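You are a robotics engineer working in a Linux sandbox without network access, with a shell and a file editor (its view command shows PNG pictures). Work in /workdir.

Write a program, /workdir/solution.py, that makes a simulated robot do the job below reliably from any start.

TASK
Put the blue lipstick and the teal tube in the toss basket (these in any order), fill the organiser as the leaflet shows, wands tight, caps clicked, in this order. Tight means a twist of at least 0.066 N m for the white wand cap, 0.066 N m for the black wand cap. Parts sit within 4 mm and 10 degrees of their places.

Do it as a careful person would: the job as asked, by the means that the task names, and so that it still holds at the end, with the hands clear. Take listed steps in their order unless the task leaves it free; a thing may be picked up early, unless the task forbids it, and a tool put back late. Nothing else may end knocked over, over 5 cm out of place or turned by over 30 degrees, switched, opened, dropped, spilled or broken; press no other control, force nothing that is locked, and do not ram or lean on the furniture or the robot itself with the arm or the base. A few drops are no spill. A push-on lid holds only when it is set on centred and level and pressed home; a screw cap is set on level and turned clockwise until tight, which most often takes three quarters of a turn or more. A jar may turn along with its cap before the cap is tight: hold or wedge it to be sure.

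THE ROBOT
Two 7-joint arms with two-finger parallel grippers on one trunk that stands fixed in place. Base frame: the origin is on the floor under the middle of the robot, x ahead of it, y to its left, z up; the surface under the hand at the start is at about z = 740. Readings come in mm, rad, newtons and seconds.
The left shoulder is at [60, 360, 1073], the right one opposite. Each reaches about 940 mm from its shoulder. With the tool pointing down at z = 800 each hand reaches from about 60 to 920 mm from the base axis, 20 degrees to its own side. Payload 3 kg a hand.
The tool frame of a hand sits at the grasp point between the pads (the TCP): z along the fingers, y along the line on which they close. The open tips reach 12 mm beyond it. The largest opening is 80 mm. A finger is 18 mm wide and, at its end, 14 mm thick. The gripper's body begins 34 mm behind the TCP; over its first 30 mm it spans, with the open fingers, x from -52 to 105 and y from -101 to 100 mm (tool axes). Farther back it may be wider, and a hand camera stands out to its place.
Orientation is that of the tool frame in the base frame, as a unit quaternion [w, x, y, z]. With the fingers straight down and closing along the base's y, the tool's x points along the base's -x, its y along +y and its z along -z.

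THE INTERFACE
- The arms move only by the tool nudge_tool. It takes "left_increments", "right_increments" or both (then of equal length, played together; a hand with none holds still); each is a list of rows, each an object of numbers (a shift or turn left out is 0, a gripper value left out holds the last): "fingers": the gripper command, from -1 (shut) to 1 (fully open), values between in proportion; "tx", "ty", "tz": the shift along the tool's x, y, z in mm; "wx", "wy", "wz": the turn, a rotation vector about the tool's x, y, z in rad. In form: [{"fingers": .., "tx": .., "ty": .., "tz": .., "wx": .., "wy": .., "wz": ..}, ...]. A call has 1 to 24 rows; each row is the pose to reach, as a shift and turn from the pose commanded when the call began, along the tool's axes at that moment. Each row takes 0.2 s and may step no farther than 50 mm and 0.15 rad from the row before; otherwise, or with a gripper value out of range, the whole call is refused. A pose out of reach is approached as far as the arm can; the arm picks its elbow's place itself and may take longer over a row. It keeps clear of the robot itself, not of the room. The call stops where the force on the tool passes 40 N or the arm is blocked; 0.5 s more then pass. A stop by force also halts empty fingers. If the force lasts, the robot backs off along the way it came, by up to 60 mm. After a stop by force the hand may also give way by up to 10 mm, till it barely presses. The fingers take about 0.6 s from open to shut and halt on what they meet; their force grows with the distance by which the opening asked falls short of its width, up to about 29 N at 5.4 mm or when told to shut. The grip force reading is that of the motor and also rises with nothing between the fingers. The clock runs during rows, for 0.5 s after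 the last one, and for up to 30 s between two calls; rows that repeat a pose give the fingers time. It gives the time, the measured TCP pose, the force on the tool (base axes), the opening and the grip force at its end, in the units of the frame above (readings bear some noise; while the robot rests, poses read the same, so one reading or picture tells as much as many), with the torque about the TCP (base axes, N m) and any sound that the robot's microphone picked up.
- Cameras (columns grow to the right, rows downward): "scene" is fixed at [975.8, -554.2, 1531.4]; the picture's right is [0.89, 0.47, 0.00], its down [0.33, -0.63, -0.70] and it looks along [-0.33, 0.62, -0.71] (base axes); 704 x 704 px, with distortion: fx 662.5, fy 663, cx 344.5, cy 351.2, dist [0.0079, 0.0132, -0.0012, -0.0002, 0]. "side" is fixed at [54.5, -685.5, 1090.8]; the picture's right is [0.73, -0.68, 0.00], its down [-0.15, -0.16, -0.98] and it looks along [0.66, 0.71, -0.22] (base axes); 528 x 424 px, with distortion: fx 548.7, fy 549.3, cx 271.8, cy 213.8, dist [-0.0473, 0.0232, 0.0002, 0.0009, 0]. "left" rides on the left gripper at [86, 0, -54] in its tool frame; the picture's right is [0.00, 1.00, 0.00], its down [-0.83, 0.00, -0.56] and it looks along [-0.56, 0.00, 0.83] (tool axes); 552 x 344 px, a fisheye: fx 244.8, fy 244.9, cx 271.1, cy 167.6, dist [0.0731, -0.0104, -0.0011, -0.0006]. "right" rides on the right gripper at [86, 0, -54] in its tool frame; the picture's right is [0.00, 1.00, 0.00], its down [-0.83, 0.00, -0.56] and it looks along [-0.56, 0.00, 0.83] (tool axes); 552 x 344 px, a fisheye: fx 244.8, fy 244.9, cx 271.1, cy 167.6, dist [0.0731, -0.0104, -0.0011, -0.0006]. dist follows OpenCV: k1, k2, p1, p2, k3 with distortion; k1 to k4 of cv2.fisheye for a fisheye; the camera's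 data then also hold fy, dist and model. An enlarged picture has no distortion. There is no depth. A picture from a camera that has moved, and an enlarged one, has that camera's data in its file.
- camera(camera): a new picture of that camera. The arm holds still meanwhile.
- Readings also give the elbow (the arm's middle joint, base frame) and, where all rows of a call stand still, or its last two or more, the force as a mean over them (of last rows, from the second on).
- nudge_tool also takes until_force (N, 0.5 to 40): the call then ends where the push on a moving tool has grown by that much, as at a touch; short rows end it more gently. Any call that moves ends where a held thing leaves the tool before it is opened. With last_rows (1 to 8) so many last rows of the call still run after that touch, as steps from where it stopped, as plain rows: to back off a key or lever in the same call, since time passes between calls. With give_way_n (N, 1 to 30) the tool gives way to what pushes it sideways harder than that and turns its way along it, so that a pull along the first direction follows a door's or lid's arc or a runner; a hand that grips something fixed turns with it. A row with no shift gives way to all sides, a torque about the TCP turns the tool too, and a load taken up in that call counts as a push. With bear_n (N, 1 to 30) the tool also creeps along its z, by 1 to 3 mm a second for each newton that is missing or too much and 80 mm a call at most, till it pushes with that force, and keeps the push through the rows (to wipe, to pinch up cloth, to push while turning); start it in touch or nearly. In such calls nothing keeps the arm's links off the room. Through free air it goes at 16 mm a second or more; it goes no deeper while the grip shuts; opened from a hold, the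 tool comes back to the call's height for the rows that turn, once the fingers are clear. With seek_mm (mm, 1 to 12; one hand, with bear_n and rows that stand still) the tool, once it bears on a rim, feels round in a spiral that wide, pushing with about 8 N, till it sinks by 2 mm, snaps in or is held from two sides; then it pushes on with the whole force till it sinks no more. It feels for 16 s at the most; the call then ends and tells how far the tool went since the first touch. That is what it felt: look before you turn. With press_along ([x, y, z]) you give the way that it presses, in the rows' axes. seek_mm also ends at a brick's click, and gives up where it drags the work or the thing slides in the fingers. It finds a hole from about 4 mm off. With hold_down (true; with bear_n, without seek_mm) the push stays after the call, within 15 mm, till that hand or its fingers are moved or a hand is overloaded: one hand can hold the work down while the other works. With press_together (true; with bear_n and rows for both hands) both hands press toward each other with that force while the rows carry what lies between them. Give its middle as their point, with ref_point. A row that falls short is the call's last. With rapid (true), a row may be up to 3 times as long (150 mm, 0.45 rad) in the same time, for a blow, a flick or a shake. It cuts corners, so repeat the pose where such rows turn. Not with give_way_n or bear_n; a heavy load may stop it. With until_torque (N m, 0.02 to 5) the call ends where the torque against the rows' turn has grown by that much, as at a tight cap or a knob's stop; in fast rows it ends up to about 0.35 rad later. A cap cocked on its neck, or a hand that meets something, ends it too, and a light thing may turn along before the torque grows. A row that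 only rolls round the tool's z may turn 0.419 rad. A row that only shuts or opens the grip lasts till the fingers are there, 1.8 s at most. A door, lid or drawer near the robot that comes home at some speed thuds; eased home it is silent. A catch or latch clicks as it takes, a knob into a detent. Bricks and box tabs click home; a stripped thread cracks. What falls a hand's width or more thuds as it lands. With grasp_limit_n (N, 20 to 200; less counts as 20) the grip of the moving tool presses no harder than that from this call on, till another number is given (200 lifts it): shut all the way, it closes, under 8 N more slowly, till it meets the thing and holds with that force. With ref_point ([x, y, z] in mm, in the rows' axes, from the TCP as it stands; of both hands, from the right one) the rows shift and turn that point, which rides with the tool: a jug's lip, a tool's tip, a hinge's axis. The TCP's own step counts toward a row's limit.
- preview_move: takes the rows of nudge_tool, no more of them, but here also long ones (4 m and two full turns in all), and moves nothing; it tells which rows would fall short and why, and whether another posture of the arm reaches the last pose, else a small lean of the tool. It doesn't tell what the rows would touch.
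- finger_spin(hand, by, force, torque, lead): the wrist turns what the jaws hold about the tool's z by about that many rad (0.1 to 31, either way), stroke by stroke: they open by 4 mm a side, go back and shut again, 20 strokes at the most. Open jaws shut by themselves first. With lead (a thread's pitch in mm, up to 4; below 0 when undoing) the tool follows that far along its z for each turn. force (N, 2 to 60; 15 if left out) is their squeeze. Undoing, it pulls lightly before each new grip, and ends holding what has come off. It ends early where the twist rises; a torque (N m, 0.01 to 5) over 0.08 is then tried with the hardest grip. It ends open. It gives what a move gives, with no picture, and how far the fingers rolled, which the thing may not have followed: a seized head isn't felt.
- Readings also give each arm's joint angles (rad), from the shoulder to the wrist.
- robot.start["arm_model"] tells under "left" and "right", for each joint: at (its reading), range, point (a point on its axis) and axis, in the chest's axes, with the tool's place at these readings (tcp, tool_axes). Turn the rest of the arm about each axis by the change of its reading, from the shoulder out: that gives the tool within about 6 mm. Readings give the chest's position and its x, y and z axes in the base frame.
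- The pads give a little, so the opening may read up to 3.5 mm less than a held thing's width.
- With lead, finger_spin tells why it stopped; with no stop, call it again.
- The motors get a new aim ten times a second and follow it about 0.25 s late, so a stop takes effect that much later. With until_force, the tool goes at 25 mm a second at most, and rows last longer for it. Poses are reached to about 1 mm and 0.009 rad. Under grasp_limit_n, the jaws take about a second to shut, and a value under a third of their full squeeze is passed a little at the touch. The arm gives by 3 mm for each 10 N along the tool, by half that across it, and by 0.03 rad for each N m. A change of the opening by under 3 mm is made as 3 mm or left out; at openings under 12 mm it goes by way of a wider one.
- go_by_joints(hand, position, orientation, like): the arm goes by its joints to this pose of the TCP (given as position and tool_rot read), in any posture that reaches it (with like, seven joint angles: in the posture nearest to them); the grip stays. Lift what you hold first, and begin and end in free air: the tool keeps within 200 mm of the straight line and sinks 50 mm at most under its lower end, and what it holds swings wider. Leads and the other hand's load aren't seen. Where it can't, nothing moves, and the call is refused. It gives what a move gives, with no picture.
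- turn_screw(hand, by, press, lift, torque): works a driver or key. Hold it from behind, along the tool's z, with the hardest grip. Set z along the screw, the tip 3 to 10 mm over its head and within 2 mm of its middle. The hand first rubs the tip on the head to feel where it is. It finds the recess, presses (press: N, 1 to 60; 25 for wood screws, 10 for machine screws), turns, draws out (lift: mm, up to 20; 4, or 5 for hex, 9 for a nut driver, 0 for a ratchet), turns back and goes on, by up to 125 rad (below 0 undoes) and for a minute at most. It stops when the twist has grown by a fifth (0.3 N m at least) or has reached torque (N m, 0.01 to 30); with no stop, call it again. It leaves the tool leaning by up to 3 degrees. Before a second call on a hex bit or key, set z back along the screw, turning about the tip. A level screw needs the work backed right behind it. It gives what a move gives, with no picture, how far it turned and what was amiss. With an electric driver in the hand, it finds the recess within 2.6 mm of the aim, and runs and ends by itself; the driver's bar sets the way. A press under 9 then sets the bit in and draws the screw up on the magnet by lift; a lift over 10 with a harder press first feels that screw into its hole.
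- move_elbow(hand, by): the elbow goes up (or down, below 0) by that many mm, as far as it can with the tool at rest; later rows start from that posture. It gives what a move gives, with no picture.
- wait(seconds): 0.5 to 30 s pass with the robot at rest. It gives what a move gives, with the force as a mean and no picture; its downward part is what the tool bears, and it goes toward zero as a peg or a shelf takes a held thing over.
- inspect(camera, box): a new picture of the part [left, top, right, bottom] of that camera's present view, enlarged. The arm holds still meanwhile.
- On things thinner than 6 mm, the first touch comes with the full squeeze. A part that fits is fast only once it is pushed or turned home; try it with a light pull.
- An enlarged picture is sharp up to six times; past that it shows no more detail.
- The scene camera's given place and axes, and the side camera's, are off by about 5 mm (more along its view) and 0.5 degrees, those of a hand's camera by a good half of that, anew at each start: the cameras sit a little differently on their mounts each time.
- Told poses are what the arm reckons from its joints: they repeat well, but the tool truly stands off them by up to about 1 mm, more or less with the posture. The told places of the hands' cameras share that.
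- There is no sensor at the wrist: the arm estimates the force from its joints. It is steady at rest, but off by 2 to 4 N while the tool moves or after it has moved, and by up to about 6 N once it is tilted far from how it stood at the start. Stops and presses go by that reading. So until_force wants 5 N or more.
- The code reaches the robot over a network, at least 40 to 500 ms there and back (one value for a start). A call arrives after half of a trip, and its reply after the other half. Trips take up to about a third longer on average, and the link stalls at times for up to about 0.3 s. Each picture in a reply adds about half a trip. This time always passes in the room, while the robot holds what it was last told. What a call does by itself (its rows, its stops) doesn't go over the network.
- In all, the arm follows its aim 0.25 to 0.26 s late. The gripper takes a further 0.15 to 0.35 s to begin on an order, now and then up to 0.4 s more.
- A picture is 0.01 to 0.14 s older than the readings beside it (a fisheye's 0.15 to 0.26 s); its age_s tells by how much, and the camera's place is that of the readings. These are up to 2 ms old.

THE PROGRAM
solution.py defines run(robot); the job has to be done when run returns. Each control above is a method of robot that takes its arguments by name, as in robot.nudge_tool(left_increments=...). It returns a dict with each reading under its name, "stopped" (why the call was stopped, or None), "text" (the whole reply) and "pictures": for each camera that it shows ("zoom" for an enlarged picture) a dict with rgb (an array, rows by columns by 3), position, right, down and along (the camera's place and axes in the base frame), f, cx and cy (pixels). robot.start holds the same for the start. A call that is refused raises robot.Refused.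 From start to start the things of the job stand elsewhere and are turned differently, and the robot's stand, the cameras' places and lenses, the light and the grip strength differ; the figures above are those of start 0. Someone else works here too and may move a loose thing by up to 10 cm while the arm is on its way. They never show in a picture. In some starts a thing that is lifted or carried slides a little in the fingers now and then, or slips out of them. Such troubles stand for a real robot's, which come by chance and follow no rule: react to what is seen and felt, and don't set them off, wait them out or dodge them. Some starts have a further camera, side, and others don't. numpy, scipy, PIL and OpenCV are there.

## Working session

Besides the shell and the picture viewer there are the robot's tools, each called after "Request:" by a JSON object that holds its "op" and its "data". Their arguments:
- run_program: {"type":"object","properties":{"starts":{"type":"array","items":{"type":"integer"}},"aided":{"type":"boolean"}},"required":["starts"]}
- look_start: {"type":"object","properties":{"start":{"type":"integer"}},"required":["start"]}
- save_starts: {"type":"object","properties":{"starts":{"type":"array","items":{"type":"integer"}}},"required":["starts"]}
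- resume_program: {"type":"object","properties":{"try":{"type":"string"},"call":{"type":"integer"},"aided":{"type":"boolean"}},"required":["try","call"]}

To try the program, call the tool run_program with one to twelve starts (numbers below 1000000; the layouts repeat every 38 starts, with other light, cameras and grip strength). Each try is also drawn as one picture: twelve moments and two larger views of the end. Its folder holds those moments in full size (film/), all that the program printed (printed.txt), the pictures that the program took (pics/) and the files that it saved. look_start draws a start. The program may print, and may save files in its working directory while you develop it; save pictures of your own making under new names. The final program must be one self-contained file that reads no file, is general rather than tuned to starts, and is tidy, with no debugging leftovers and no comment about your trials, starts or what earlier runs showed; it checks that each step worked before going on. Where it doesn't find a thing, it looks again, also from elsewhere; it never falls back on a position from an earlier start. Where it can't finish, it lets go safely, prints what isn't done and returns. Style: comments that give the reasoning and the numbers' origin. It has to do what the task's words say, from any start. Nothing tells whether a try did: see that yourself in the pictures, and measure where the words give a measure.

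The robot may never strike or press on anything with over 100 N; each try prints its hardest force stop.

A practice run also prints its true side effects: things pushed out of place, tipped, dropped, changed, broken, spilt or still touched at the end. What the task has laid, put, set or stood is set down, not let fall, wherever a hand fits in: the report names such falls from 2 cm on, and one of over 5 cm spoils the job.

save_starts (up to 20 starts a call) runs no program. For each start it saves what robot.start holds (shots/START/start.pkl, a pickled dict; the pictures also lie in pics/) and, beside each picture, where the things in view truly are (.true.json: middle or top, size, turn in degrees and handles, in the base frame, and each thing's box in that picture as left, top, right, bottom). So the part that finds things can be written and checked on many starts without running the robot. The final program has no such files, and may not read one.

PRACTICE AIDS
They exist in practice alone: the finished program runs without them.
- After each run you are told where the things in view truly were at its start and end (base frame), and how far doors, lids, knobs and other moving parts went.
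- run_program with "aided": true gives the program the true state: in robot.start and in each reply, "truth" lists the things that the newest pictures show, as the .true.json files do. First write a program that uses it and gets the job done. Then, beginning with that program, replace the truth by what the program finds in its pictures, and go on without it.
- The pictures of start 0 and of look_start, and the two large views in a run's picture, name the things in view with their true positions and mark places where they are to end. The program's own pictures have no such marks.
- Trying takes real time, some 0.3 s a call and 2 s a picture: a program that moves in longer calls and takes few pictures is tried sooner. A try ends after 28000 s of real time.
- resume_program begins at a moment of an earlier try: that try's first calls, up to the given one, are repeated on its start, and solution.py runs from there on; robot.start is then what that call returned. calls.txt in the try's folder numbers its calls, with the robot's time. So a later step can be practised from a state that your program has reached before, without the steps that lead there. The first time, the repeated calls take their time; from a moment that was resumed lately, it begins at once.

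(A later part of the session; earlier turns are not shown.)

```bash
cd /workdir && cat src/f_job.py
```

```text
# ----------------------------------------------------------------------------- the job
# Where the hands look from, as (x, y, yaw) at 260 over the table. Between them they see every
# part of the table from several sides, and past the hand's own fingers.
SURVEY = {'left': ((470, 130, 0), (700, 130, 0), (750, 330, -90), (750, 330, 90), (700, 440, 0), (470, 440, 0)),
          'right': ((470, -270, 0), (700, -270, 0), (750, -150, -90), (750, -150, 90), (700, -30, 0), (470, -30, 0))}
TOUCH = 6    # N: the lightest touch that stands out of the force reading's noise
HIGH = 125   # a foot this far over the table passes over the filled organiser (111)
PITCH = 2.4  # of the wands' thread
# Where a thing catches on a rim it is tried beside that place: along the camera's sight first,
# since a picture tells that direction least well.
PROBES = ((0, 0), (0.8, 0), (-0.8, 0), (0, 0.8), (0, -0.8), (1.7, 0), (-1.7, 0), (2.6, 0), (-2.6, 0))


class Job:
    def __init__(self, robot):
        self.failures = Trouble, robot.Refused
        self.arms = [Arm(robot, hand) for hand in HANDS]
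        self.active = self.arms[0]
        self.room = Room(self.arms)
        self.things = self.room.things
        self.surveys = 0
        self.turned = dict.fromkeys(WANDS, 0.0)
        self.fastened = set()  # the wands that are tight and the caps that have clicked
        self.done = []

    # ------------------------------------------------------------------------- moving
    def park(self, arm):
        if arm.pose.apart(arm.home) > 20:
            arm.follow(self.room.way(arm, arm.home))

    def travel(self, arm, pose):
        """One arm works at a time, while the other waits at its home. An arm that has wound up is
        unwound first; with a load, only when it is about to run into its limits (2.86 rad)."""
        for other in self.arms:
            if other is not arm:
                self.park(other)
        self.active = arm
        if arm.winding() > (2.3 if arm.held else 1.3) and arm.pose.apart(pose) > 100:
            self.park(arm)
            arm.unwind()
        arm.follow(self.room.way(arm, pose))

    # ------------------------------------------------------------------------- finding
    def survey(self):
        """Pictures of the whole table, for each arm. Each survey is taken from other places."""
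        shift = np.array(((0, 0), (-50, 55), (-25, -55))[self.surveys % 3])
        self.surveys += 1
        views = []
        for arm in self.arms:
            arm.set_gap(80)
            taken = []
            for *place, yaw in SURVEY[arm.hand]:
                self.travel(arm, Pose(np.r_[place + shift, TABLE + 260], yaw, 0))
                taken.append(arm.look())
            arm.white = np.median([view.picture['rgb'][60:220:4, 100:450:4] for view in taken], (0, 1, 2))  # mostly table
            views.append([View(view.picture, view.tool, arm.white, arm.mount) for view in taken])
        return views

    def calibrate(self, arm, organiser):
        """Two low pictures at opposite yaws, and two high ones from either side."""
        line = (organiser.foot - arm.shoulder) * (1, 1, 0)
        over = organiser.foot - unit(line) * max(10, np.linalg.norm(line) - 730)
        views = []
        for yaw, aside, height in ((-70, 0, 200), (0, -70, 260), (0, 70, 260), (70, 0, 200)):
            self.travel(arm, Pose(over + aside * np.cross(Z, unit(line)) + height * Z, bearing(line) + yaw, 0))
            views.append(arm.zoom(organiser.skin, 8))
        arm.mount, organiser = calibrate(views, organiser)
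        return facing_front(views, organiser)

    def find_everything(self):
        surveys = self.survey()
        views, room = sum(surveys, []), self.room
        _, organiser = find_big(views, 'organiser', 'marble', 1)[0]
        for arm, taken in reversed(list(zip(self.arms, surveys))):
            organiser = self.calibrate(arm, organiser)
            for view in taken:
                view.remount(arm.mount)
        room.update(organiser)
        baskets = [fit_resting(nearest(views, body.foot), body, [], 9, yaw_known=True)
                   for _, body in find_big(views, 'basket', 'grey', 3)]
        room.update(max(baskets, key=lambda fit: fit.quality).body)
        room.update(find_stand(views, organiser.foot).body)
        for name in WANDS:
            self.things[name], room.bases[name] = wand_in(self.things['stand'], name), 'stand'
        room.leaflet = find_leaflet(views)
        room.sheet = leaflet_points(*room.leaflet)
        self.find_loose(views)

    def find_loose(self, views):
        """Finds anew all that is on the bare table: standing, or else lying."""
        room = self.room
        names = [name for name in ORDER if name not in room.bases]
        for name in names:
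            room.forget(name)
        places = open_places(views, room.others(), room.leaflet)
        for name, (score, body) in find_standing(views, [name for name in names if name not in WANDS], places).items():
            fit = fit_resting(nearest(views, body.foot), body, room.others(), 4)
            if score > 0.15:
                room.update(fit.body)
        for name in names:
            if name not in self.things:
                places = open_places(views, room.others(), room.leaflet)
                fits = [fit_resting(nearest(views, body.middle), body, room.others(), 5)
                        for score, body in find_lying(views, name, places)[:4] if score > 0.1]
                if fits:
                    room.update(max(fits, key=lambda fit: fit.quality * looks_like(views, fit.body)).body)
        room.clutter, room.clear = find_clutter(views, room.others(), room.leaflet)

    def examine(self, view, name, reach, yaw_known=True):
        """Fits a resting thing in a close picture, and notes its place."""
        old, load = self.things[name], [arm.load() for arm in self.arms if arm.held]
        fit = fit_resting([view], old, self.room.others(name) + load, reach, yaw_known)
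        if fit.quality < 0.35 or np.linalg.norm(fit.body.middle - old.middle) > 1.5 * reach + 1:
            raise Trouble(f'the {name} is not seen where it was')
        self.room.update(fit.body)
        return fit.body

    def locate(self, name, reach, yaw_known):
        """Goes to look at the thing, from a second side if the first doesn't show it."""
        for _, arm, pose in itertools.islice(self.room.lookouts(self.things[name]), 2):
            self.travel(arm, pose)
            with contextlib.suppress(Trouble):
                return self.examine(arm.zoom(self.things[name].skin, 30), name, reach, yaw_known)
        raise Trouble(f'the {name} is not seen where it was')

    def examine_load(self, arm, view):
        load = arm.load()
        fit = fit_held(view, load, self.room.others(), arm.pose.position)
        if fit.quality < 0.25:
            raise Trouble(f'the {load.name} is not seen in the hand')
        arm.hold(fit.body)

    # ------------------------------------------------------------------------- taking
    def approach(self, arm, name, pose, gap):
        """Hovers over a planned grip, and returns it as corrected by a last close look."""
        body = self.things[name]
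        arm.set_gap(gap)
        self.travel(arm, pose.at_height(body.skin[:, 2].max() + 25))
        seen = self.examine(arm.zoom(body.skin, 15), name, 4)
        spin = wrap(seen.yaw - body.yaw)
        return Pose(seen.foot + turn(Z, spin) @ (pose.position - body.foot), pose.yaw + spin, pose.tilt)

    def grip(self, arm, name, pose):
        """Comes straight down on the thing by touch, and shuts the jaws on it."""
        body, soft = self.things[name], name == 'teal tube'
        arm.go(pose.at_height(arm.pose.position[2] - 2))
        arm.go(pose, step=5, until_force=TOUCH + 2)
        arm.set_gap(0, grasp_limit_n=20 if soft else 200)
        arm.settle()
        # The pads give a little, and the tube is as wide as it was taken.
        if abs(arm.gap - body.kind.width) > (16 if soft else 5 if body.lying else 2.5) or arm.gap < 3:
            raise Trouble(f'the jaws shut to {arm.gap:.0f} mm on the {name}')
        arm.grasp(body)
        self.room.forget(name)

    def take(self, name):
        """Picks the thing up, and returns the arm and the goal that its grip was chosen for."""
        if name not in self.things:
            raise Trouble(f'the {name} was not found')
        body = self.locate(name, 8, yaw_known=False)
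        goal, (_, arm, pose) = self.room.route(name)
        self.grip(arm, name, self.approach(arm, name, pose, opening(body, pose)))
        arm.rise_to(arm.pose.position[2] + (55 if name in WANDS else 20))  # gently off the table, or out of the stand
        return arm, goal

    # ------------------------------------------------------------------------- putting
    def over(self, arm, goal, height):
        """Brings the held thing over the goal as it is to rest, with its foot at that height."""
        pose = self.room.best_place(arm, arm.held, goal).pose
        if not pose:
            raise Trouble(f'the hand has no room to put the {arm.held.name}')
        # High up, a tilted hand keeps back along its fingers, so that its camera sees the goal.
        back = pose.axes[:, 2] / pose.axes[2, 2] if pose.tilt > 0 and height >= TABLE + HIGH else Z
        self.travel(arm, pose.shifted((height - goal.foot[2]) * back))

    def aim(self, arm, goal, height, reach):
        """Looks at the held thing and at what takes it in one picture, and returns the goal anew."""
        self.over(arm, goal, height)
        framed = self.things[goal.base].skin if goal.base else goal.foot
        view = arm.zoom(np.vstack([arm.load().skin, framed]), 10 + 2 * reach)
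        self.examine_load(arm, view)
        if not goal.base:
            return goal
        self.examine(view, goal.base, reach)
        return self.room.goal(arm.held.name, goal.base)

    def lower(self, arm, goal, offset):
        """Steers the held thing's foot down the goal's line, in short steps while it enters, and
        stops at a touch. Returns how far above the goal that was. Each step takes out half of
        the sideways error, as the arm's own scatter makes up the other half."""
        target, free = goal.foot + turn(Z, arm.pose.yaw) @ (*offset, 0), arm.force
        for step in range(20):
            left = target - arm.load().foot
            above = arm.load().foot[2] - goal.entry
            if goal.base in (None, 'basket') or above < -5:
                arm.slide((left[2] - 8) * Z, 3, until_force=TOUCH)
                break
            reply = arm.slide(np.r_[left[:2] * (0.5 if step else 1), -max(2.5, above / 3)], 1.5, until_force=TOUCH)
            if reply['stopped'] or arm.force - free > TOUCH:  # a short call can end before its stop acts
                break
        return arm.load().foot[2] - goal.foot[2]

    def put(self, arm, goal):
        name, base = arm.held.name, self.things.get(goal.base)
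        hover = 9 + (base.foot[2] + base.height if base else goal.foot[2] + 12)
        if base:
            goal = self.aim(arm, goal, TABLE + HIGH, 8)
        if goal.base != 'basket':
            goal = self.aim(arm, goal, hover, 3)
        self.over(arm, goal, hover)
        arm.clicked = False
        for offset in PROBES:
            above = self.lower(arm, goal, offset)
            if above < (8 if base else 30):  # every rim is 20 or more above its floor
                break
            arm.rise_to(arm.pose.position[2] + 6)
        else:
            raise Trouble(f'the {name} stays {above:.0f} mm above its place')
        if name in CAPS and base:
            self.click(arm)
        self.turned[name] = 0.0
        self.release(arm, goal)

    def click(self, arm):
        """Presses a cap home. Its catch takes under 24 N; 40 N would stop the arm."""
        for force in (20, 28):
            if not arm.clicked:
                arm.slide(-14 * Z, 1.5, until_force=force)
        if not arm.clicked:
            raise Trouble(f'the {arm.held.name} did not click')
        self.fastened.add(arm.held.name)

    def release(self, arm, goal):
        """Lets go, draws the fingers straight up, and checks in a picture that the thing stays."""
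        load, arm.held = arm.load(), None
        body = self.things[load.name] = resting(load.name, (*load.foot[:2], goal.foot[2]), load.yaw, goal.lying)
        if goal.base:
            self.room.bases[load.name] = goal.base
        arm.set_gap(arm.gap + 1 + RELEASE)
        arm.rise_to(body.skin[:, 2].max() + 28)
        if goal.base == 'basket':
            return self.check(load.name)
        try:
            self.examine(arm.zoom(body.skin, 15), load.name, 3)
        except Trouble:
            self.check(load.name)

    def check(self, name):
        """Makes sure that the thing is where it is believed to be, and forgets it if not."""
        try:
            if self.room.bases.get(name) != 'basket':
                return self.locate(name, 3, yaw_known=True)
            basket = self.things['basket']
            for _, arm, pose in itertools.islice(self.room.lookouts(basket), 3):
                self.travel(arm, pose)
                if area_in_basket(arm.zoom(basket.skin), name, basket) > 60:  # a tenth of the smaller thing's side
                    return
            raise Trouble(f'the {name} is not seen in the basket')
        except Trouble:
            self.room.forget(name)
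            raise

    # ------------------------------------------------------------------------- fastening
    def stroke(self, arm, sweep):
        """Turns the held cap clockwise by up to `sweep`, and tells whether it came tight. The twist
        read is off by 0.1 N m, so 0.2 twice over is asked for; the organiser stays put up to 0.5.
        The bottle has 18 degrees of play in its cell, and is turned back square afterwards."""
        start, foot, rest, signs = arm.pose, arm.load().foot, arm.moment, 0

        def roll(by, **options):
            angles = start.yaw - arm.pose.yaw + np.linspace(0, by, 7)
            poses = [holding(arm.held, foot - PITCH * angle / 360 * Z, start.yaw - angle) for angle in angles]
            return arm.relative(poses[0], poses[1:], **options)

        arm.slide(-0.7 * Z, 1)  # a light push, so that the thread takes
        for _ in range(40):
            left = sweep - start.yaw + arm.pose.yaw
            if signs == 2 or (left < 2 and not signs):
                break
            reply = roll(4 if signs else min(18, left), until_torque=0.2)
            signs = signs + 1 if reply['stopped'] or arm.moment - rest > 0.25 else 0
        if signs:
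            roll(-18)
        return signs == 2

    def tighten(self, name):
        """The thread takes a turn and a half. A stop long before that is tried with a new grip."""
        stops = 0
        while self.turned[name] < 1100:
            (_, arm, pose), sweep = self.room.best_stroke(self.things[name], self.active)
            if not arm:
                raise Trouble(f'no hand has the room to turn the {name}')
            self.grip(arm, name, self.approach(arm, name, pose, KINDS[name].width + REGRIP))
            yaw = arm.pose.yaw
            stops = stops + 1 if self.stroke(arm, sweep) else 0
            self.turned[name] += yaw - arm.pose.yaw
            seat = self.room.goal(name, WANDS[name])
            self.release(arm, seat._replace(foot=seat.foot - PITCH * min(self.turned[name] / 360, 1.5) * Z))
            if stops > (self.turned[name] < 450):
                return self.fastened.add(name)
        raise Trouble(f'the {name} turns without coming tight')

    def press(self, name):
        """For a cap that came to sit on its lipstick without a click."""
        cap = self.things[name]
        _, arm, pose = self.room.best_grip(cap, self.room.goal(name, CAPS[name]))
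        if not arm:
            raise Trouble(f'no hand has the room to press the {name}')
        self.grip(arm, name, self.approach(arm, name, pose, cap.kind.width + REGRIP))
        arm.clicked = False
        self.click(arm)
        self.release(arm, self.room.goal(name, CAPS[name]))

    # ------------------------------------------------------------------------- the whole
    def bring(self, name):
        for _ in range(4):
            if self.room.bases.get(name) == BASES[name]:
                break
            self.put(*self.take(name))
        else:
            raise Trouble(f'the {name} does not get to its place')
        if name in WANDS and name not in self.fastened:
            self.tighten(name)
        if name in CAPS and name not in self.fastened:
            self.press(name)

    def clear_hand(self):
        """Sets down what is held, and leaves the hand open above everything."""
        arm = self.active
        with contextlib.suppress(Trouble):  # it may turn out here that the hand is empty
            arm.settle()
        if not arm.held:
            arm.set_gap(max(arm.gap + RELEASE, 24))
        arm.rise_to(TABLE + 200)
        if arm.held:
            self.put(arm, self.room.resting_place(arm.held.name))

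    def recover(self, name):
        """After a mishap: a thing that is gone may have fallen into its place; else all is sought anew."""
        place = self.room.goal(name, BASES[name])
        near = np.linalg.norm((self.active.pose.position - place.foot)[:2]) < 90
        self.clear_hand()
        if name not in self.things and near:
            self.things[name], self.room.bases[name] = resting(name, place.foot, place.yaw or 0), place.base
            with contextlib.suppress(Trouble):
                return self.check(name)
        self.find_loose(sum(self.survey(), []))

    def work(self):
        self.find_everything()
        for name in ORDER:
            for attempt in range(5):
                try:
                    if attempt:
                        self.recover(name)
                    self.bring(name)
                    break
                except self.failures as trouble:
                    print(f'{trouble}; looking again')
            else:
                raise Trouble(f'the {name} does not get to its place')
            self.done.append(name)
        for arm in self.arms:
            self.park(arm)


def run(robot):
    Job(robot).work()
```

```bash
cd /workdir && cat src/z_dev.py mock.py
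```

```text
# ============================================================ development tail (not in the final program)
import pickle,time,traceback,os
np.set_printoptions(precision=1,suppress=True,linewidth=200)
def log(*a): print(*a,file=open('log.txt','a'))
TN={'gold cap':'gold lipstick cap','black cap':'black lipstick cap','red cap':'red lipstick cap','gold lipstick':'gold satin lipstick','black lipstick':'black satin lipstick','red lipstick':'red satin lipstick','green lipstick':'green satin lipstick','organiser':'marble organiser','basket':'toss basket'}
class Spy:
    def __init__(s,r): s.r=r; s.start=r.start; s.Refused=r.Refused; s.n=0; s.T={t['name']:t for t in r.start.get('truth',[])}; s.clock=0; s.hook=None; s.inh=None
    def __getattr__(s,k):
        def call(**a):
            if s.hook: s.hook()
            r=getattr(s.r,k)(**a); s.n+=1; s.clock=r.get('clock',s.clock)
            ex=[l for l in r['text'].split('\n') if l.startswith(('heard','stopped')) or 'short' in l]
            if k=='nudge_tool':
                h='left' if 'left_increments' in a else 'right'; rows=a[h+'_increments']; o={x:y for x,y in a.items() if 'incr' not in x}
                log('      #%d %s %d rows'%(s.n,h[0],len(rows)),o or '','f=%.2f'%rows[0]['fingers'] if 'fingers' in rows[0] else '',r[h+'_position'],'y%.0f'%(bearing(Rotation.from_quat(np.roll(r[h+'_tool_rot'],-1)).as_matrix()[:,1])-90),'F',r[h+'_ft_force'],'M',r[h+'_moment'][2],'gap',r[h+'_finger_gap'],'J %.1f %.1f %.1f %.1f e%d'%(*np.array(r[h+'_joint angles'])[[0,2,4,6]],r[h+'_elbow'][2]),[e[:70] for e in ex] or '')
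            elif k=='go_by_joints': log('  unwind #%d'%s.n,a['hand'],r[a['hand']+'_joint angles'],ex)
            elif ex: log('      #%d'%s.n,k,ex)
            for t in r.get('truth',[]):
                o=s.T.get(t['name']); c=lambda t:np.array(t.get('centre') or t['top'])
                if o and (np.linalg.norm(c(o)-c(t))>3 or abs(o.get('tilt',0)-t.get('tilt',0))>3) and not any(a.held and TN.get(a.held.name,a.held.name)==t['name'] for a in s.job.arms):
                    log('   !! #%d moved'%s.n,t['name'],c(o),'->',c(t),'tilt',t.get('tilt'),'yaw',t['yaw'])
                s.T[t['name']]=t
                for A in s.job.arms:
                    if A.held and TN.get(A.held.name,A.held.name)==t['name'] and A.hand+'_position' in r:
                        R=Rotation.from_quat(np.roll(r[A.hand+'_tool_rot'],-1)).as_matrix(); p=(c(t)-r[A.hand+'_position'])@R
                        if s.inh and s.inh[0]==t['name'] and np.linalg.norm(p-s.inh[1])>2:
                            log('   ~~ #%d slid'%s.n,t['name'],(p-s.inh[1])@A.held.axes,'tilt',t.get('tilt'),'expected %.0f'%np.degrees(np.arccos(np.clip((R@A.held.axes)[2,2],-1,1))),'foot z %.0f'%(r[A.hand+'_position']+R@A.held.foot)[2],'held %.0fs'%(s.clock-s.inh[2])); s.inh=t['name'],p,s.inh[2]
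                        elif not s.inh or s.inh[0]!=t['name']: s.inh=t['name'],p,s.clock
            if not any(A.held for A in s.job.arms): s.inh=None
            return r
        return call
    def vs(s,b):
        t=s.T.get(TN.get(b.name,b.name))
        if not t: return ''
        c=np.array(t.get('centre') or t['top']); m=b.point(b.height/2*Z) if 'centre' in t else b.foot
        s.err=np.abs(m-c).max()
        return 'err %s dyaw %.0f ttilt %s'%(m-c,wrap(b.yaw-t['yaw'],b.kind.period or 1e-9),t.get('tilt'))
_run=run
def run(robot):
    spy=Spy(robot); kept=[]
    def keep(tag,view,bodies,others):
        p=dict(view.picture); p['rgb']=cv2.imencode('.jpg',p['rgb'],[1,97])[1]
        kept.append(dict(tag=tag,n=spy.n,pic=p,tool=view.tool,white=view.white,eye=view.eye,axes=view.axes,bodies=[(b.name,b.foot,b.axes) for b in bodies],others=[(b.name,b.foot,b.axes) for b in others],T=dict(spy.T)))
    def wrap_(cls,name,before=None,after=None):
        f=getattr(cls,name); static=isinstance(cls.__dict__[name],staticmethod)
        def g(*a,**k):
            if before: before(*a,**k)
            r=f(*a,**k)
            if after: after(r,*a,**k)
            return r
        setattr(cls,name,staticmethod(g) if static else g)
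    G=globals(); fe=G['fit_edges']; last=[]
    def fit_edges_(views,body,others,*a,**k):
        f=fe(views,body,others,*a,**k); last.append((body,f)); return f
    G['fit_edges']=fit_edges_
    fh=G['fit_held']
    def fit_held_(view,load,*a):
        f=fh(view,load,*a); last.append((load,f)); return f
    G['fit_held']=fit_held_
    def tried(name):
        f=getattr(Job,name)
        def g(job,*a,**k):
            last.clear(); view=[x for x in a if isinstance(x,View)][0]
            try: return f(job,*a,**k)
            finally:
                for b,x in last: log('    #%d'%spy.n,name,b.name,'q %.2f'%x.quality,'shift',x.body.foot-b.foot,spy.vs(x.body),'like %.2f'%looks_like([view],x.body) if x.body.kind.bands else '')
                if last: keep(name,view,[last[0][0]]+[x.body for b,x in last],job.room.others())
        setattr(Job,name,g)
    tried('examine'); tried('examine_load')
    P=lambda p:'%s %s yaw %.0f tilt %.0f cost %.1f'%(p.arm.hand,p.pose.position,p.pose.yaw,p.pose.tilt,p.cost) if p.arm else 'none'
    wrap_(Job,'__init__',lambda j,r:setattr(spy,'job',j))
    wrap_(Job,'bring',lambda j,n:log('== #%d t=%.0f'%(spy.n,spy.clock),n))
    wrap_(Room,'route',after=lambda r,*a:log('  route to',r[0].base,P(r[1])))
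    wrap_(Room,'best_stroke',after=lambda r,*a:log('  stroke',P(r[0]),r[1]))
    wrap_(Job,'lower',after=lambda r,j,arm,goal,off:log('  lower',off,'above %.1f'%r,'tip off',(arm.load().foot-goal.foot)[:2],'yaw %.0f tilt %.0f'%arm.pose[1:],spy.vs(arm.load())))
    wrap_(Job,'stroke',after=lambda r,j,arm,sw:log('  stroke done',r,'yaw %.0f'%arm.pose.yaw,'tip z %.1f'%arm.load().foot[2]))
    ab=G['area_in_basket']; G['area_in_basket']=lambda *a:(lambda r:(log('  basket area',a[1],r),r)[1])(ab(*a))
    def saveviews(r,j):
        if j.surveys>1:
            for v in sum(r,[]): keep('survey%d'%j.surveys,v,[],j.room.others())
    wrap_(Job,'survey',after=saveviews)
    wrap_(Job,'calibrate',after=lambda r,j,arm,o:log('  mount',arm.hand,arm.mount,spy.vs(r)))
    wrap_(Job,'find_loose',after=lambda r,j,v:log('  found',j.room.leaflet[0],'missing',[n for n in ORDER if n not in j.things],[(n,b.lying,spy.vs(b)) for n,b in j.things.items() if spy.vs(b) and (b.lying or spy.err>4)]))
    wrap_(Trouble,'__init__',lambda t,m:log('  TROUBLE #%d'%spy.n,m)) if '__init__' in Trouble.__dict__ else setattr(Trouble,'__init__',lambda t,m:log('  TROUBLE #%d'%spy.n,m))
    t0=time.time()
    try: _run(spy)
    except Exception as e: log(traceback.format_exc()); print('EXC',repr(e)[:200])
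    j=spy.job; print('done %d/15'%len(j.done),'calls',spy.n,'real %.0f cpu %.0f'%(time.time()-t0,time.process_time())); log('END done',len(j.done),spy.n,spy.clock)
    log('FINAL',[(n,t.get('centre'),t['yaw'],t.get('tilt')) for n,t in spy.T.items()])
    pickle.dump(kept,open('kept.pkl','wb'))
"""Dry run of the job logic: kinematic robot, true vision.  mock.py [-s slip-prob] [-m move-prob] [-v] starts"""
import sys,time,pickle,random,traceback,numpy as np
import sol; from sol import *
from dev import truth,start
from off import tbodies
LL=pickle.load(open('/workdir/leaflets.pkl','rb'))
class Refused(Exception): pass
class V:
    def __init__(s,p,tool,*a): s.picture=p; s.tool=tool; s.rgb=p['rgb']; s.eye=tool[0]+tool[1]@EYE
    def remount(s,m): pass
    def project(s,p): return np.full(np.shape(p)[:-1]+(2,),100.)
    def shows(s,p): return True
class Fake:
    Refused=Refused
    def __init__(s,n,slip,move,rnd):
        s.start=start(n%38); s.rnd=rnd; s.slip=slip; s.move=move; B=s.B=tbodies(truth(n%38)); s.calls=0; s.events=[]
        B['stand']=Body('stand',B['white wand cap'].point((22.5,0,-12)),B['white wand cap'].axes); B['black wand cap']=wand_in(B['stand'],'black wand cap')
        s.leaflet=(LL[n%38][n%38 in(7,13,15,22,25,26,28)][0],np.eye(3)); s.sheet=leaflet_points(*s.leaflet); s.first=dict(B)
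        s.P={h:np.array(s.start[h+'_position'],float) for h in HANDS}; s.R={h:np.diag([-1.,1,-1]) for h in HANDS}; s.gap={h:80. for h in HANDS}; s.held={}; s.turned={}; s.snapped=set(); s.tight=set()
        s.pic={'rgb':np.full((344,552,3),150,np.uint8)}
    def reply(s,stopped=None,text=''):
        s.calls+=1; r={'stopped':stopped,'text':text,'pictures':{'zoom':s.pic,'left':s.pic,'right':s.pic}}
        for h in HANDS: r.update({h+'_position':s.P[h].copy(),h+'_tool_rot':np.roll(Rotation.from_matrix(s.R[h]).as_quat(),1),h+'_finger_gap':s.gap[h],h+'_joint angles':[0]*7,h+'_ft_force':[0,0,0],h+'_moment':[0,0,0]})
        return r
    def wait(s,**k): return s.reply()
    camera=inspect=wait
    def floor(s,b):
        if b.lying: return TABLE+GIRTH,None
        for n,o in s.B.items():
            if n==b.name: continue
            if b.name in WANDS and 'cream' in n and np.linalg.norm((o.foot-b.foot)[:2])<3: return o.foot[2]+SEAT-3.7*min(s.turned.get(b.name,0),540)/540,n
            if b.name in CAPS and 'lipstick' in n and np.linalg.norm((o.foot-b.foot)[:2])<3: return o.foot[2]+32,n
        for n,z in(('stand',12),('organiser',10),('basket',2)):
            if s.B[n].distance(np.r_[b.foot[:2],TABLE+5])<0: return TABLE+z,n
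        return TABLE,None
    def spot(s,b,r):
        for _ in range(200):
            p=np.r_[b.foot[:2]+[s.rnd.uniform(-r,r),s.rnd.uniform(-r,r)],TABLE+GIRTH*b.lying]; c=resting(b.name,p,s.rnd.uniform(-180,180),b.lying)
            if p[0]>350 and not under_leaflet(s.leaflet,c.skin,0).any() and all(o.distance(c.skin).min()>1 for n,o in s.B.items() if n!=b.name): return c
    def nudge_tool(s,left_increments=None,right_increments=None,until_force=None,until_torque=None,grasp_limit_n=None):
        h='left' if left_increments else 'right'; rows=left_increments or right_increments; P0,R0=s.P[h].copy(),s.R[h].copy(); text=''; assert 1<=len(rows)<=24
        arm=s.job.arms[HANDS.index(h)]
        for row in rows:
            P=P0+R0@[row.get(k,0) for k in('tx','ty','tz')]; R=R0@Rotation.from_rotvec([row.get(k,0) for k in('wx','wy','wz')]).as_matrix()
            assert np.linalg.norm(P-s.P[h])<=50 and Rotation.from_matrix(R.T@s.R[h]).magnitude()<=.15,'row too long'
            if 'fingers' in row:
                assert -1<=row['fingers']<=1; g=40*(row['fingers']+1)
                if h in s.held and g>s.gap[h]:
                    b=s.B[s.held.pop(h).name]; z,base=s.floor(b)
                    if b.foot[2]-z>3: s.events.append('DROP %s %.0f'%(b.name,b.foot[2]-z))
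                    s.B[b.name]=resting(b.name,(*b.foot[:2],z),b.yaw,b.lying) if b.name!='stand' else b
                if g==0 and h not in s.held:
                    n=min(s.B,key=lambda n:s.B[n].distance(P+5*R[:,2])+5*(n in('basket','organiser','stand')))
                    if s.B[n].distance(P+5*R[:,2])<4:
                        b=s.B[n]; s.held[h]=Body(n,(b.foot-P)@R,R.T@b.axes); g=b.kind.width-.6; s.grabbed=s.calls
                        s.lose=s.calls+s.rnd.randint(3,6) if s.rnd.random()<s.slip and s.floor(b)[1] in(None,'stand') else -1
                    else: s.events.append('MISS')
                if g or h not in s.held: s.gap[h]=g
            stop=None
            if h in s.held:
                H=s.held[h]; b=Body(H.name,P+R@H.foot,R@H.axes); z,base=s.floor(b); old=s.B[H.name]
                if H.name in WANDS and base and 'cream' in base and b.foot[2]<z+3:
                    s.turned[H.name]=s.turned.get(H.name,0)+wrap(old.yaw-b.yaw)
                    if s.turned[H.name]>558: s.tight.add(H.name); stop='torque' if until_torque else None
                elif b.foot[2]<z-1.5 and not until_force: s.events.append('RAM '+H.name)
                if b.foot[2]<z and until_force:
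                    P=P+(z-b.foot[2])*Z; b=b.moved((z-b.foot[2])*Z); stop='touch'
                    if H.name in CAPS and base and until_force>15 and H.name not in s.snapped: text='heard: snap'; s.snapped.add(H.name)
                s.B[H.name]=b
                if H.name=='stand':
                    for w in WANDS:
                        if old.distance(s.B[w].foot)<0: s.B[w]=wand_in(b,w)
                if s.calls==s.lose:
                    del s.held[h]; s.gap[h]=0; s.B[H.name]=s.spot(resting(H.name,b.foot,0,True),70) or s.spot(resting(H.name,b.foot,0,True),150); stop='the held thing left the tool'; s.events.append('slip '+H.name)
            s.P[h],s.R[h]=P,R
            pose=Pose(P,arm.pose.yaw+wrap(bearing(R[:,1])-90-arm.pose.yaw),math.degrees(math.atan2(-R[2,0],-R[2,2])))
            if arm.stretch(pose)>722 or abs(arm.twist(pose))>170: s.events.append('REACH %d %d'%(arm.stretch(pose),arm.twist(pose)))
            if P[2]<1010:
                me=s.held[h].name if h in s.held else None
                for n,o in s.B.items():
                    if n!=me and np.linalg.norm(o.foot-P)<300 and not(me=='stand' and n in WANDS):
                        if clearances(pose,hand_boxes(s.gap[h]),o.skin).min()<-.5: s.events.append('HIT '+n)
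                        if me and n not in(s.floor(s.B[me])[1],'organiser' if me in WANDS or me in CAPS else '') and np.linalg.norm(o.foot-s.B[me].foot)<150 and o.distance(s.B[me].skin).min()<-.5 and not(n=='basket' and me in TOSS): s.events.append('LOADHIT '+n)
                if clearances(pose,hand_boxes(s.gap[h]),s.sheet).min()<-3: s.events.append('HIT leaflet')
            if stop: return s.reply(stop,text)
        return s.reply(None,text)
def stub(F):
    G=sol.__dict__; B=F.B
    def fit(views,body,others,reach,yaw_known=False):
        t=B[body.name]
        if F.move and len(views)==1 and reach==8 and body.name in LOOSE and F.floor(t)[1] is None and body.name not in [b.name for b in F.held.values()] and F.rnd.random()<F.move: t=B[body.name]=F.spot(t,70) or t; F.events.append('moved '+t.name)
        if body.kind.period and not t.lying and not body.lying: t=resting(t.name,t.foot,body.yaw+wrap(t.yaw-body.yaw,body.kind.period))
        return Fit(t,.8,[]) if np.linalg.norm(t.middle-body.middle)<1.4*reach and t.lying==body.lying else Fit(body,.1,[])
    grid=table_grid(np.arange(370,900,10.),np.arange(-350,500,10.)).reshape(-1,3); grid=grid[~under_leaflet(F.leaflet,grid,40)]
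    G.update(View=V,fit_resting=fit,fit_held=lambda v,load,o,p:Fit(load,.8,[]),find_big=lambda v,n,c,k:[(1,B[n])],calibrate=lambda v,o:(np.zeros(6),o),facing_front=lambda v,o:o,
        find_stand=lambda *a:Fit(B['stand'],.8,[]),fit_stand=lambda v,b,o,r:fit(v,b,o,r),find_leaflet=lambda v:F.leaflet,open_places=lambda *a:grid,looks_like=lambda v,b:.7*(np.linalg.norm(B[b.name].middle-b.middle)<4),
        find_standing=lambda v,names,*a:{n:(.6,B[n]) for n in names if not B[n].lying and F.floor(B[n])[1] is None},find_lying=lambda v,n,*a:[(.6,B[n])]*B[n].lying,
        find_clutter=lambda *a:(np.zeros((0,3)),grid),area_in_basket=lambda v,n,b:300*(F.floor(B[n])[1]=='basket'))
def go(n,slip,move,verbose):
    F=Fake(n,slip,move,random.Random(n)); stub(F); t0=time.time(); legs=[]
    init=Job.__init__; route=Room.route
    def i2(j,r): init(j,r); F.job=j
    def r2(room,name,*a):
        g,p=route(room,name,*a)
        if p.cost>4 or verbose: legs.append('%s>%s %s%d:%.1f'%(name,'lie' if g.lying else g.base,p.arm.hand[0],p.pose.tilt,p.cost))
        return g,p
    Job.__init__=i2; Room.route=r2; out=[]; sol.print=lambda *a:out.append(' '.join(map(str,a)))
    try: sol.run(F)
    except Trouble as e: out.append('END '+str(e))
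    except Exception: out.append(traceback.format_exc()[-700:])
    finally: Job.__init__=init; Room.route=route
    ok=[x for x in ORDER if F.floor(F.B[x])[1]==BASES[x] and (x not in WANDS or x in F.tight) and (x not in CAPS or x in F.snapped)]
    off={x:round(np.linalg.norm(F.B[x].foot-F.first[x].foot)) for x in('stand','organiser') if np.linalg.norm(F.B[x].foot-F.first[x].foot)>2}
    print(n,'%d/15'%len(ok),F.calls,'calls %.0fs'%(time.time()-t0),off or '',list(dict.fromkeys(F.events))[:12],legs,[o for o in dict.fromkeys(out) if 'slipped' not in o and 'not seen where' not in o],flush=True)
if __name__=='__main__':
    a=sys.argv[1:]; opt=lambda k:float(a.pop(a.index(k)+1)) if k in a else 0
    slip,move=opt('-s'),opt('-m')
    for n in a:
        if n[0]!='-': go(int(n),slip,move,'-v' in a)
```

```bash
cd /workdir && cat src/z_exp.py; ls runs | tail -20; cat lg.py; free -m; nproc
```

```text
def run(robot):
    h='right'; f=open('log.txt','w')
    def yaw(r): return bearing(Rotation.from_quat(np.roll(r[h+'_tool_rot'],-1)).as_matrix()[:,1])-90
    def roll(by,n=6,**o):
        t0=roll.t; r=robot.nudge_tool(right_increments=[{'wz':math.radians(by*(i+1)/n)} for i in range(n)],**o); roll.t=r['clock']
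        return r,'%6.1f M%5.2f%s'%(wrap(yaw(r)),r[h+'_moment'][2],'*' if r['stopped'] else ' ')
    roll.t=0
    def org():
        r=robot.camera(camera='right'); return [(t['name'][:6],t['yaw']) for t in r['truth'] if t['name'][:4] in('marb','pink','whit')]
    r,s=roll(24,until_torque=.2); print('first',s,r['text'][:600],file=f)
    for thr,n in((.2,6),(.3,6),(.3,14),(.4,6),(.4,14),(.5,14)):
        for k in range(3):
            a=roll(-8,3)[1]; b=roll(14,n,until_torque=thr)[1]; w=robot.wait(seconds=.5)
            print(thr,n,a,b,'wait %.2f'%w[h+'_moment'][2],org(),file=f,flush=True)
    for by in(1,1,1,1,1):
        print('push',roll(by,1)[1],robot.wait(seconds=.5)[h+'_moment'][2],org(),file=f,flush=True)
    print('back',roll(-18)[1],org(),file=f)
    robot.nudge_tool(right_increments=[{'fingers':-.35},{},{}]); robot.nudge_tool(right_increments=[{'tz':-20},{'tz':-45}])
    for thr,n,by in((.2,6,14),(.25,6,14),(.3,6,14),(.3,14,14),(.3,12,60),(.4,12,60)):
        out=[]
        for k in range(16):
            y0=yaw(robot.wait(seconds=.5)); r,s=roll(-by,n,until_torque=thr); out.append('%.0f'%wrap(yaw(r)-y0) if r['stopped'] else '-')
            r=roll(wrap(yaw(r)-y0)-2,12)[0]
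        print('free',thr,n,by,' '.join(out),file=f,flush=True)
019_start14
019_start15
019_start17
019_start18
019_start19
019_start2
019_start3
020_start1
020_start10
020_start11
020_start12
020_start13
020_start14
020_start15
020_start17
020_start18
020_start19
020_start2
020_start3
021_start19
import sys,re
# lg.py run from to [all]
L=open('/workdir/runs/%s/log.txt'%sys.argv[1]).read().split('\n'); a,b=int(sys.argv[2]),int(sys.argv[3]); n=0
for l in L:
    m=re.search(r'#(\d+)',l)
    if m: n=int(m.group(1))
    if a<=n<=b and (len(sys.argv)>4 or not l.startswith('      #') or 'heard' in l) and not l.startswith(('FINAL','  File','    ~','    ^')):
        print(re.sub(r'\s+',' ',l.replace("{'until_force': ",'uf').replace('the force on the tool changed by as much','TOUCH').replace('stopped in ',''))[:190])
               total        used        free      shared  buff/cache   available
Mem:            3984         347        3667          13         187        3637
Swap:              0           0           0
2
```

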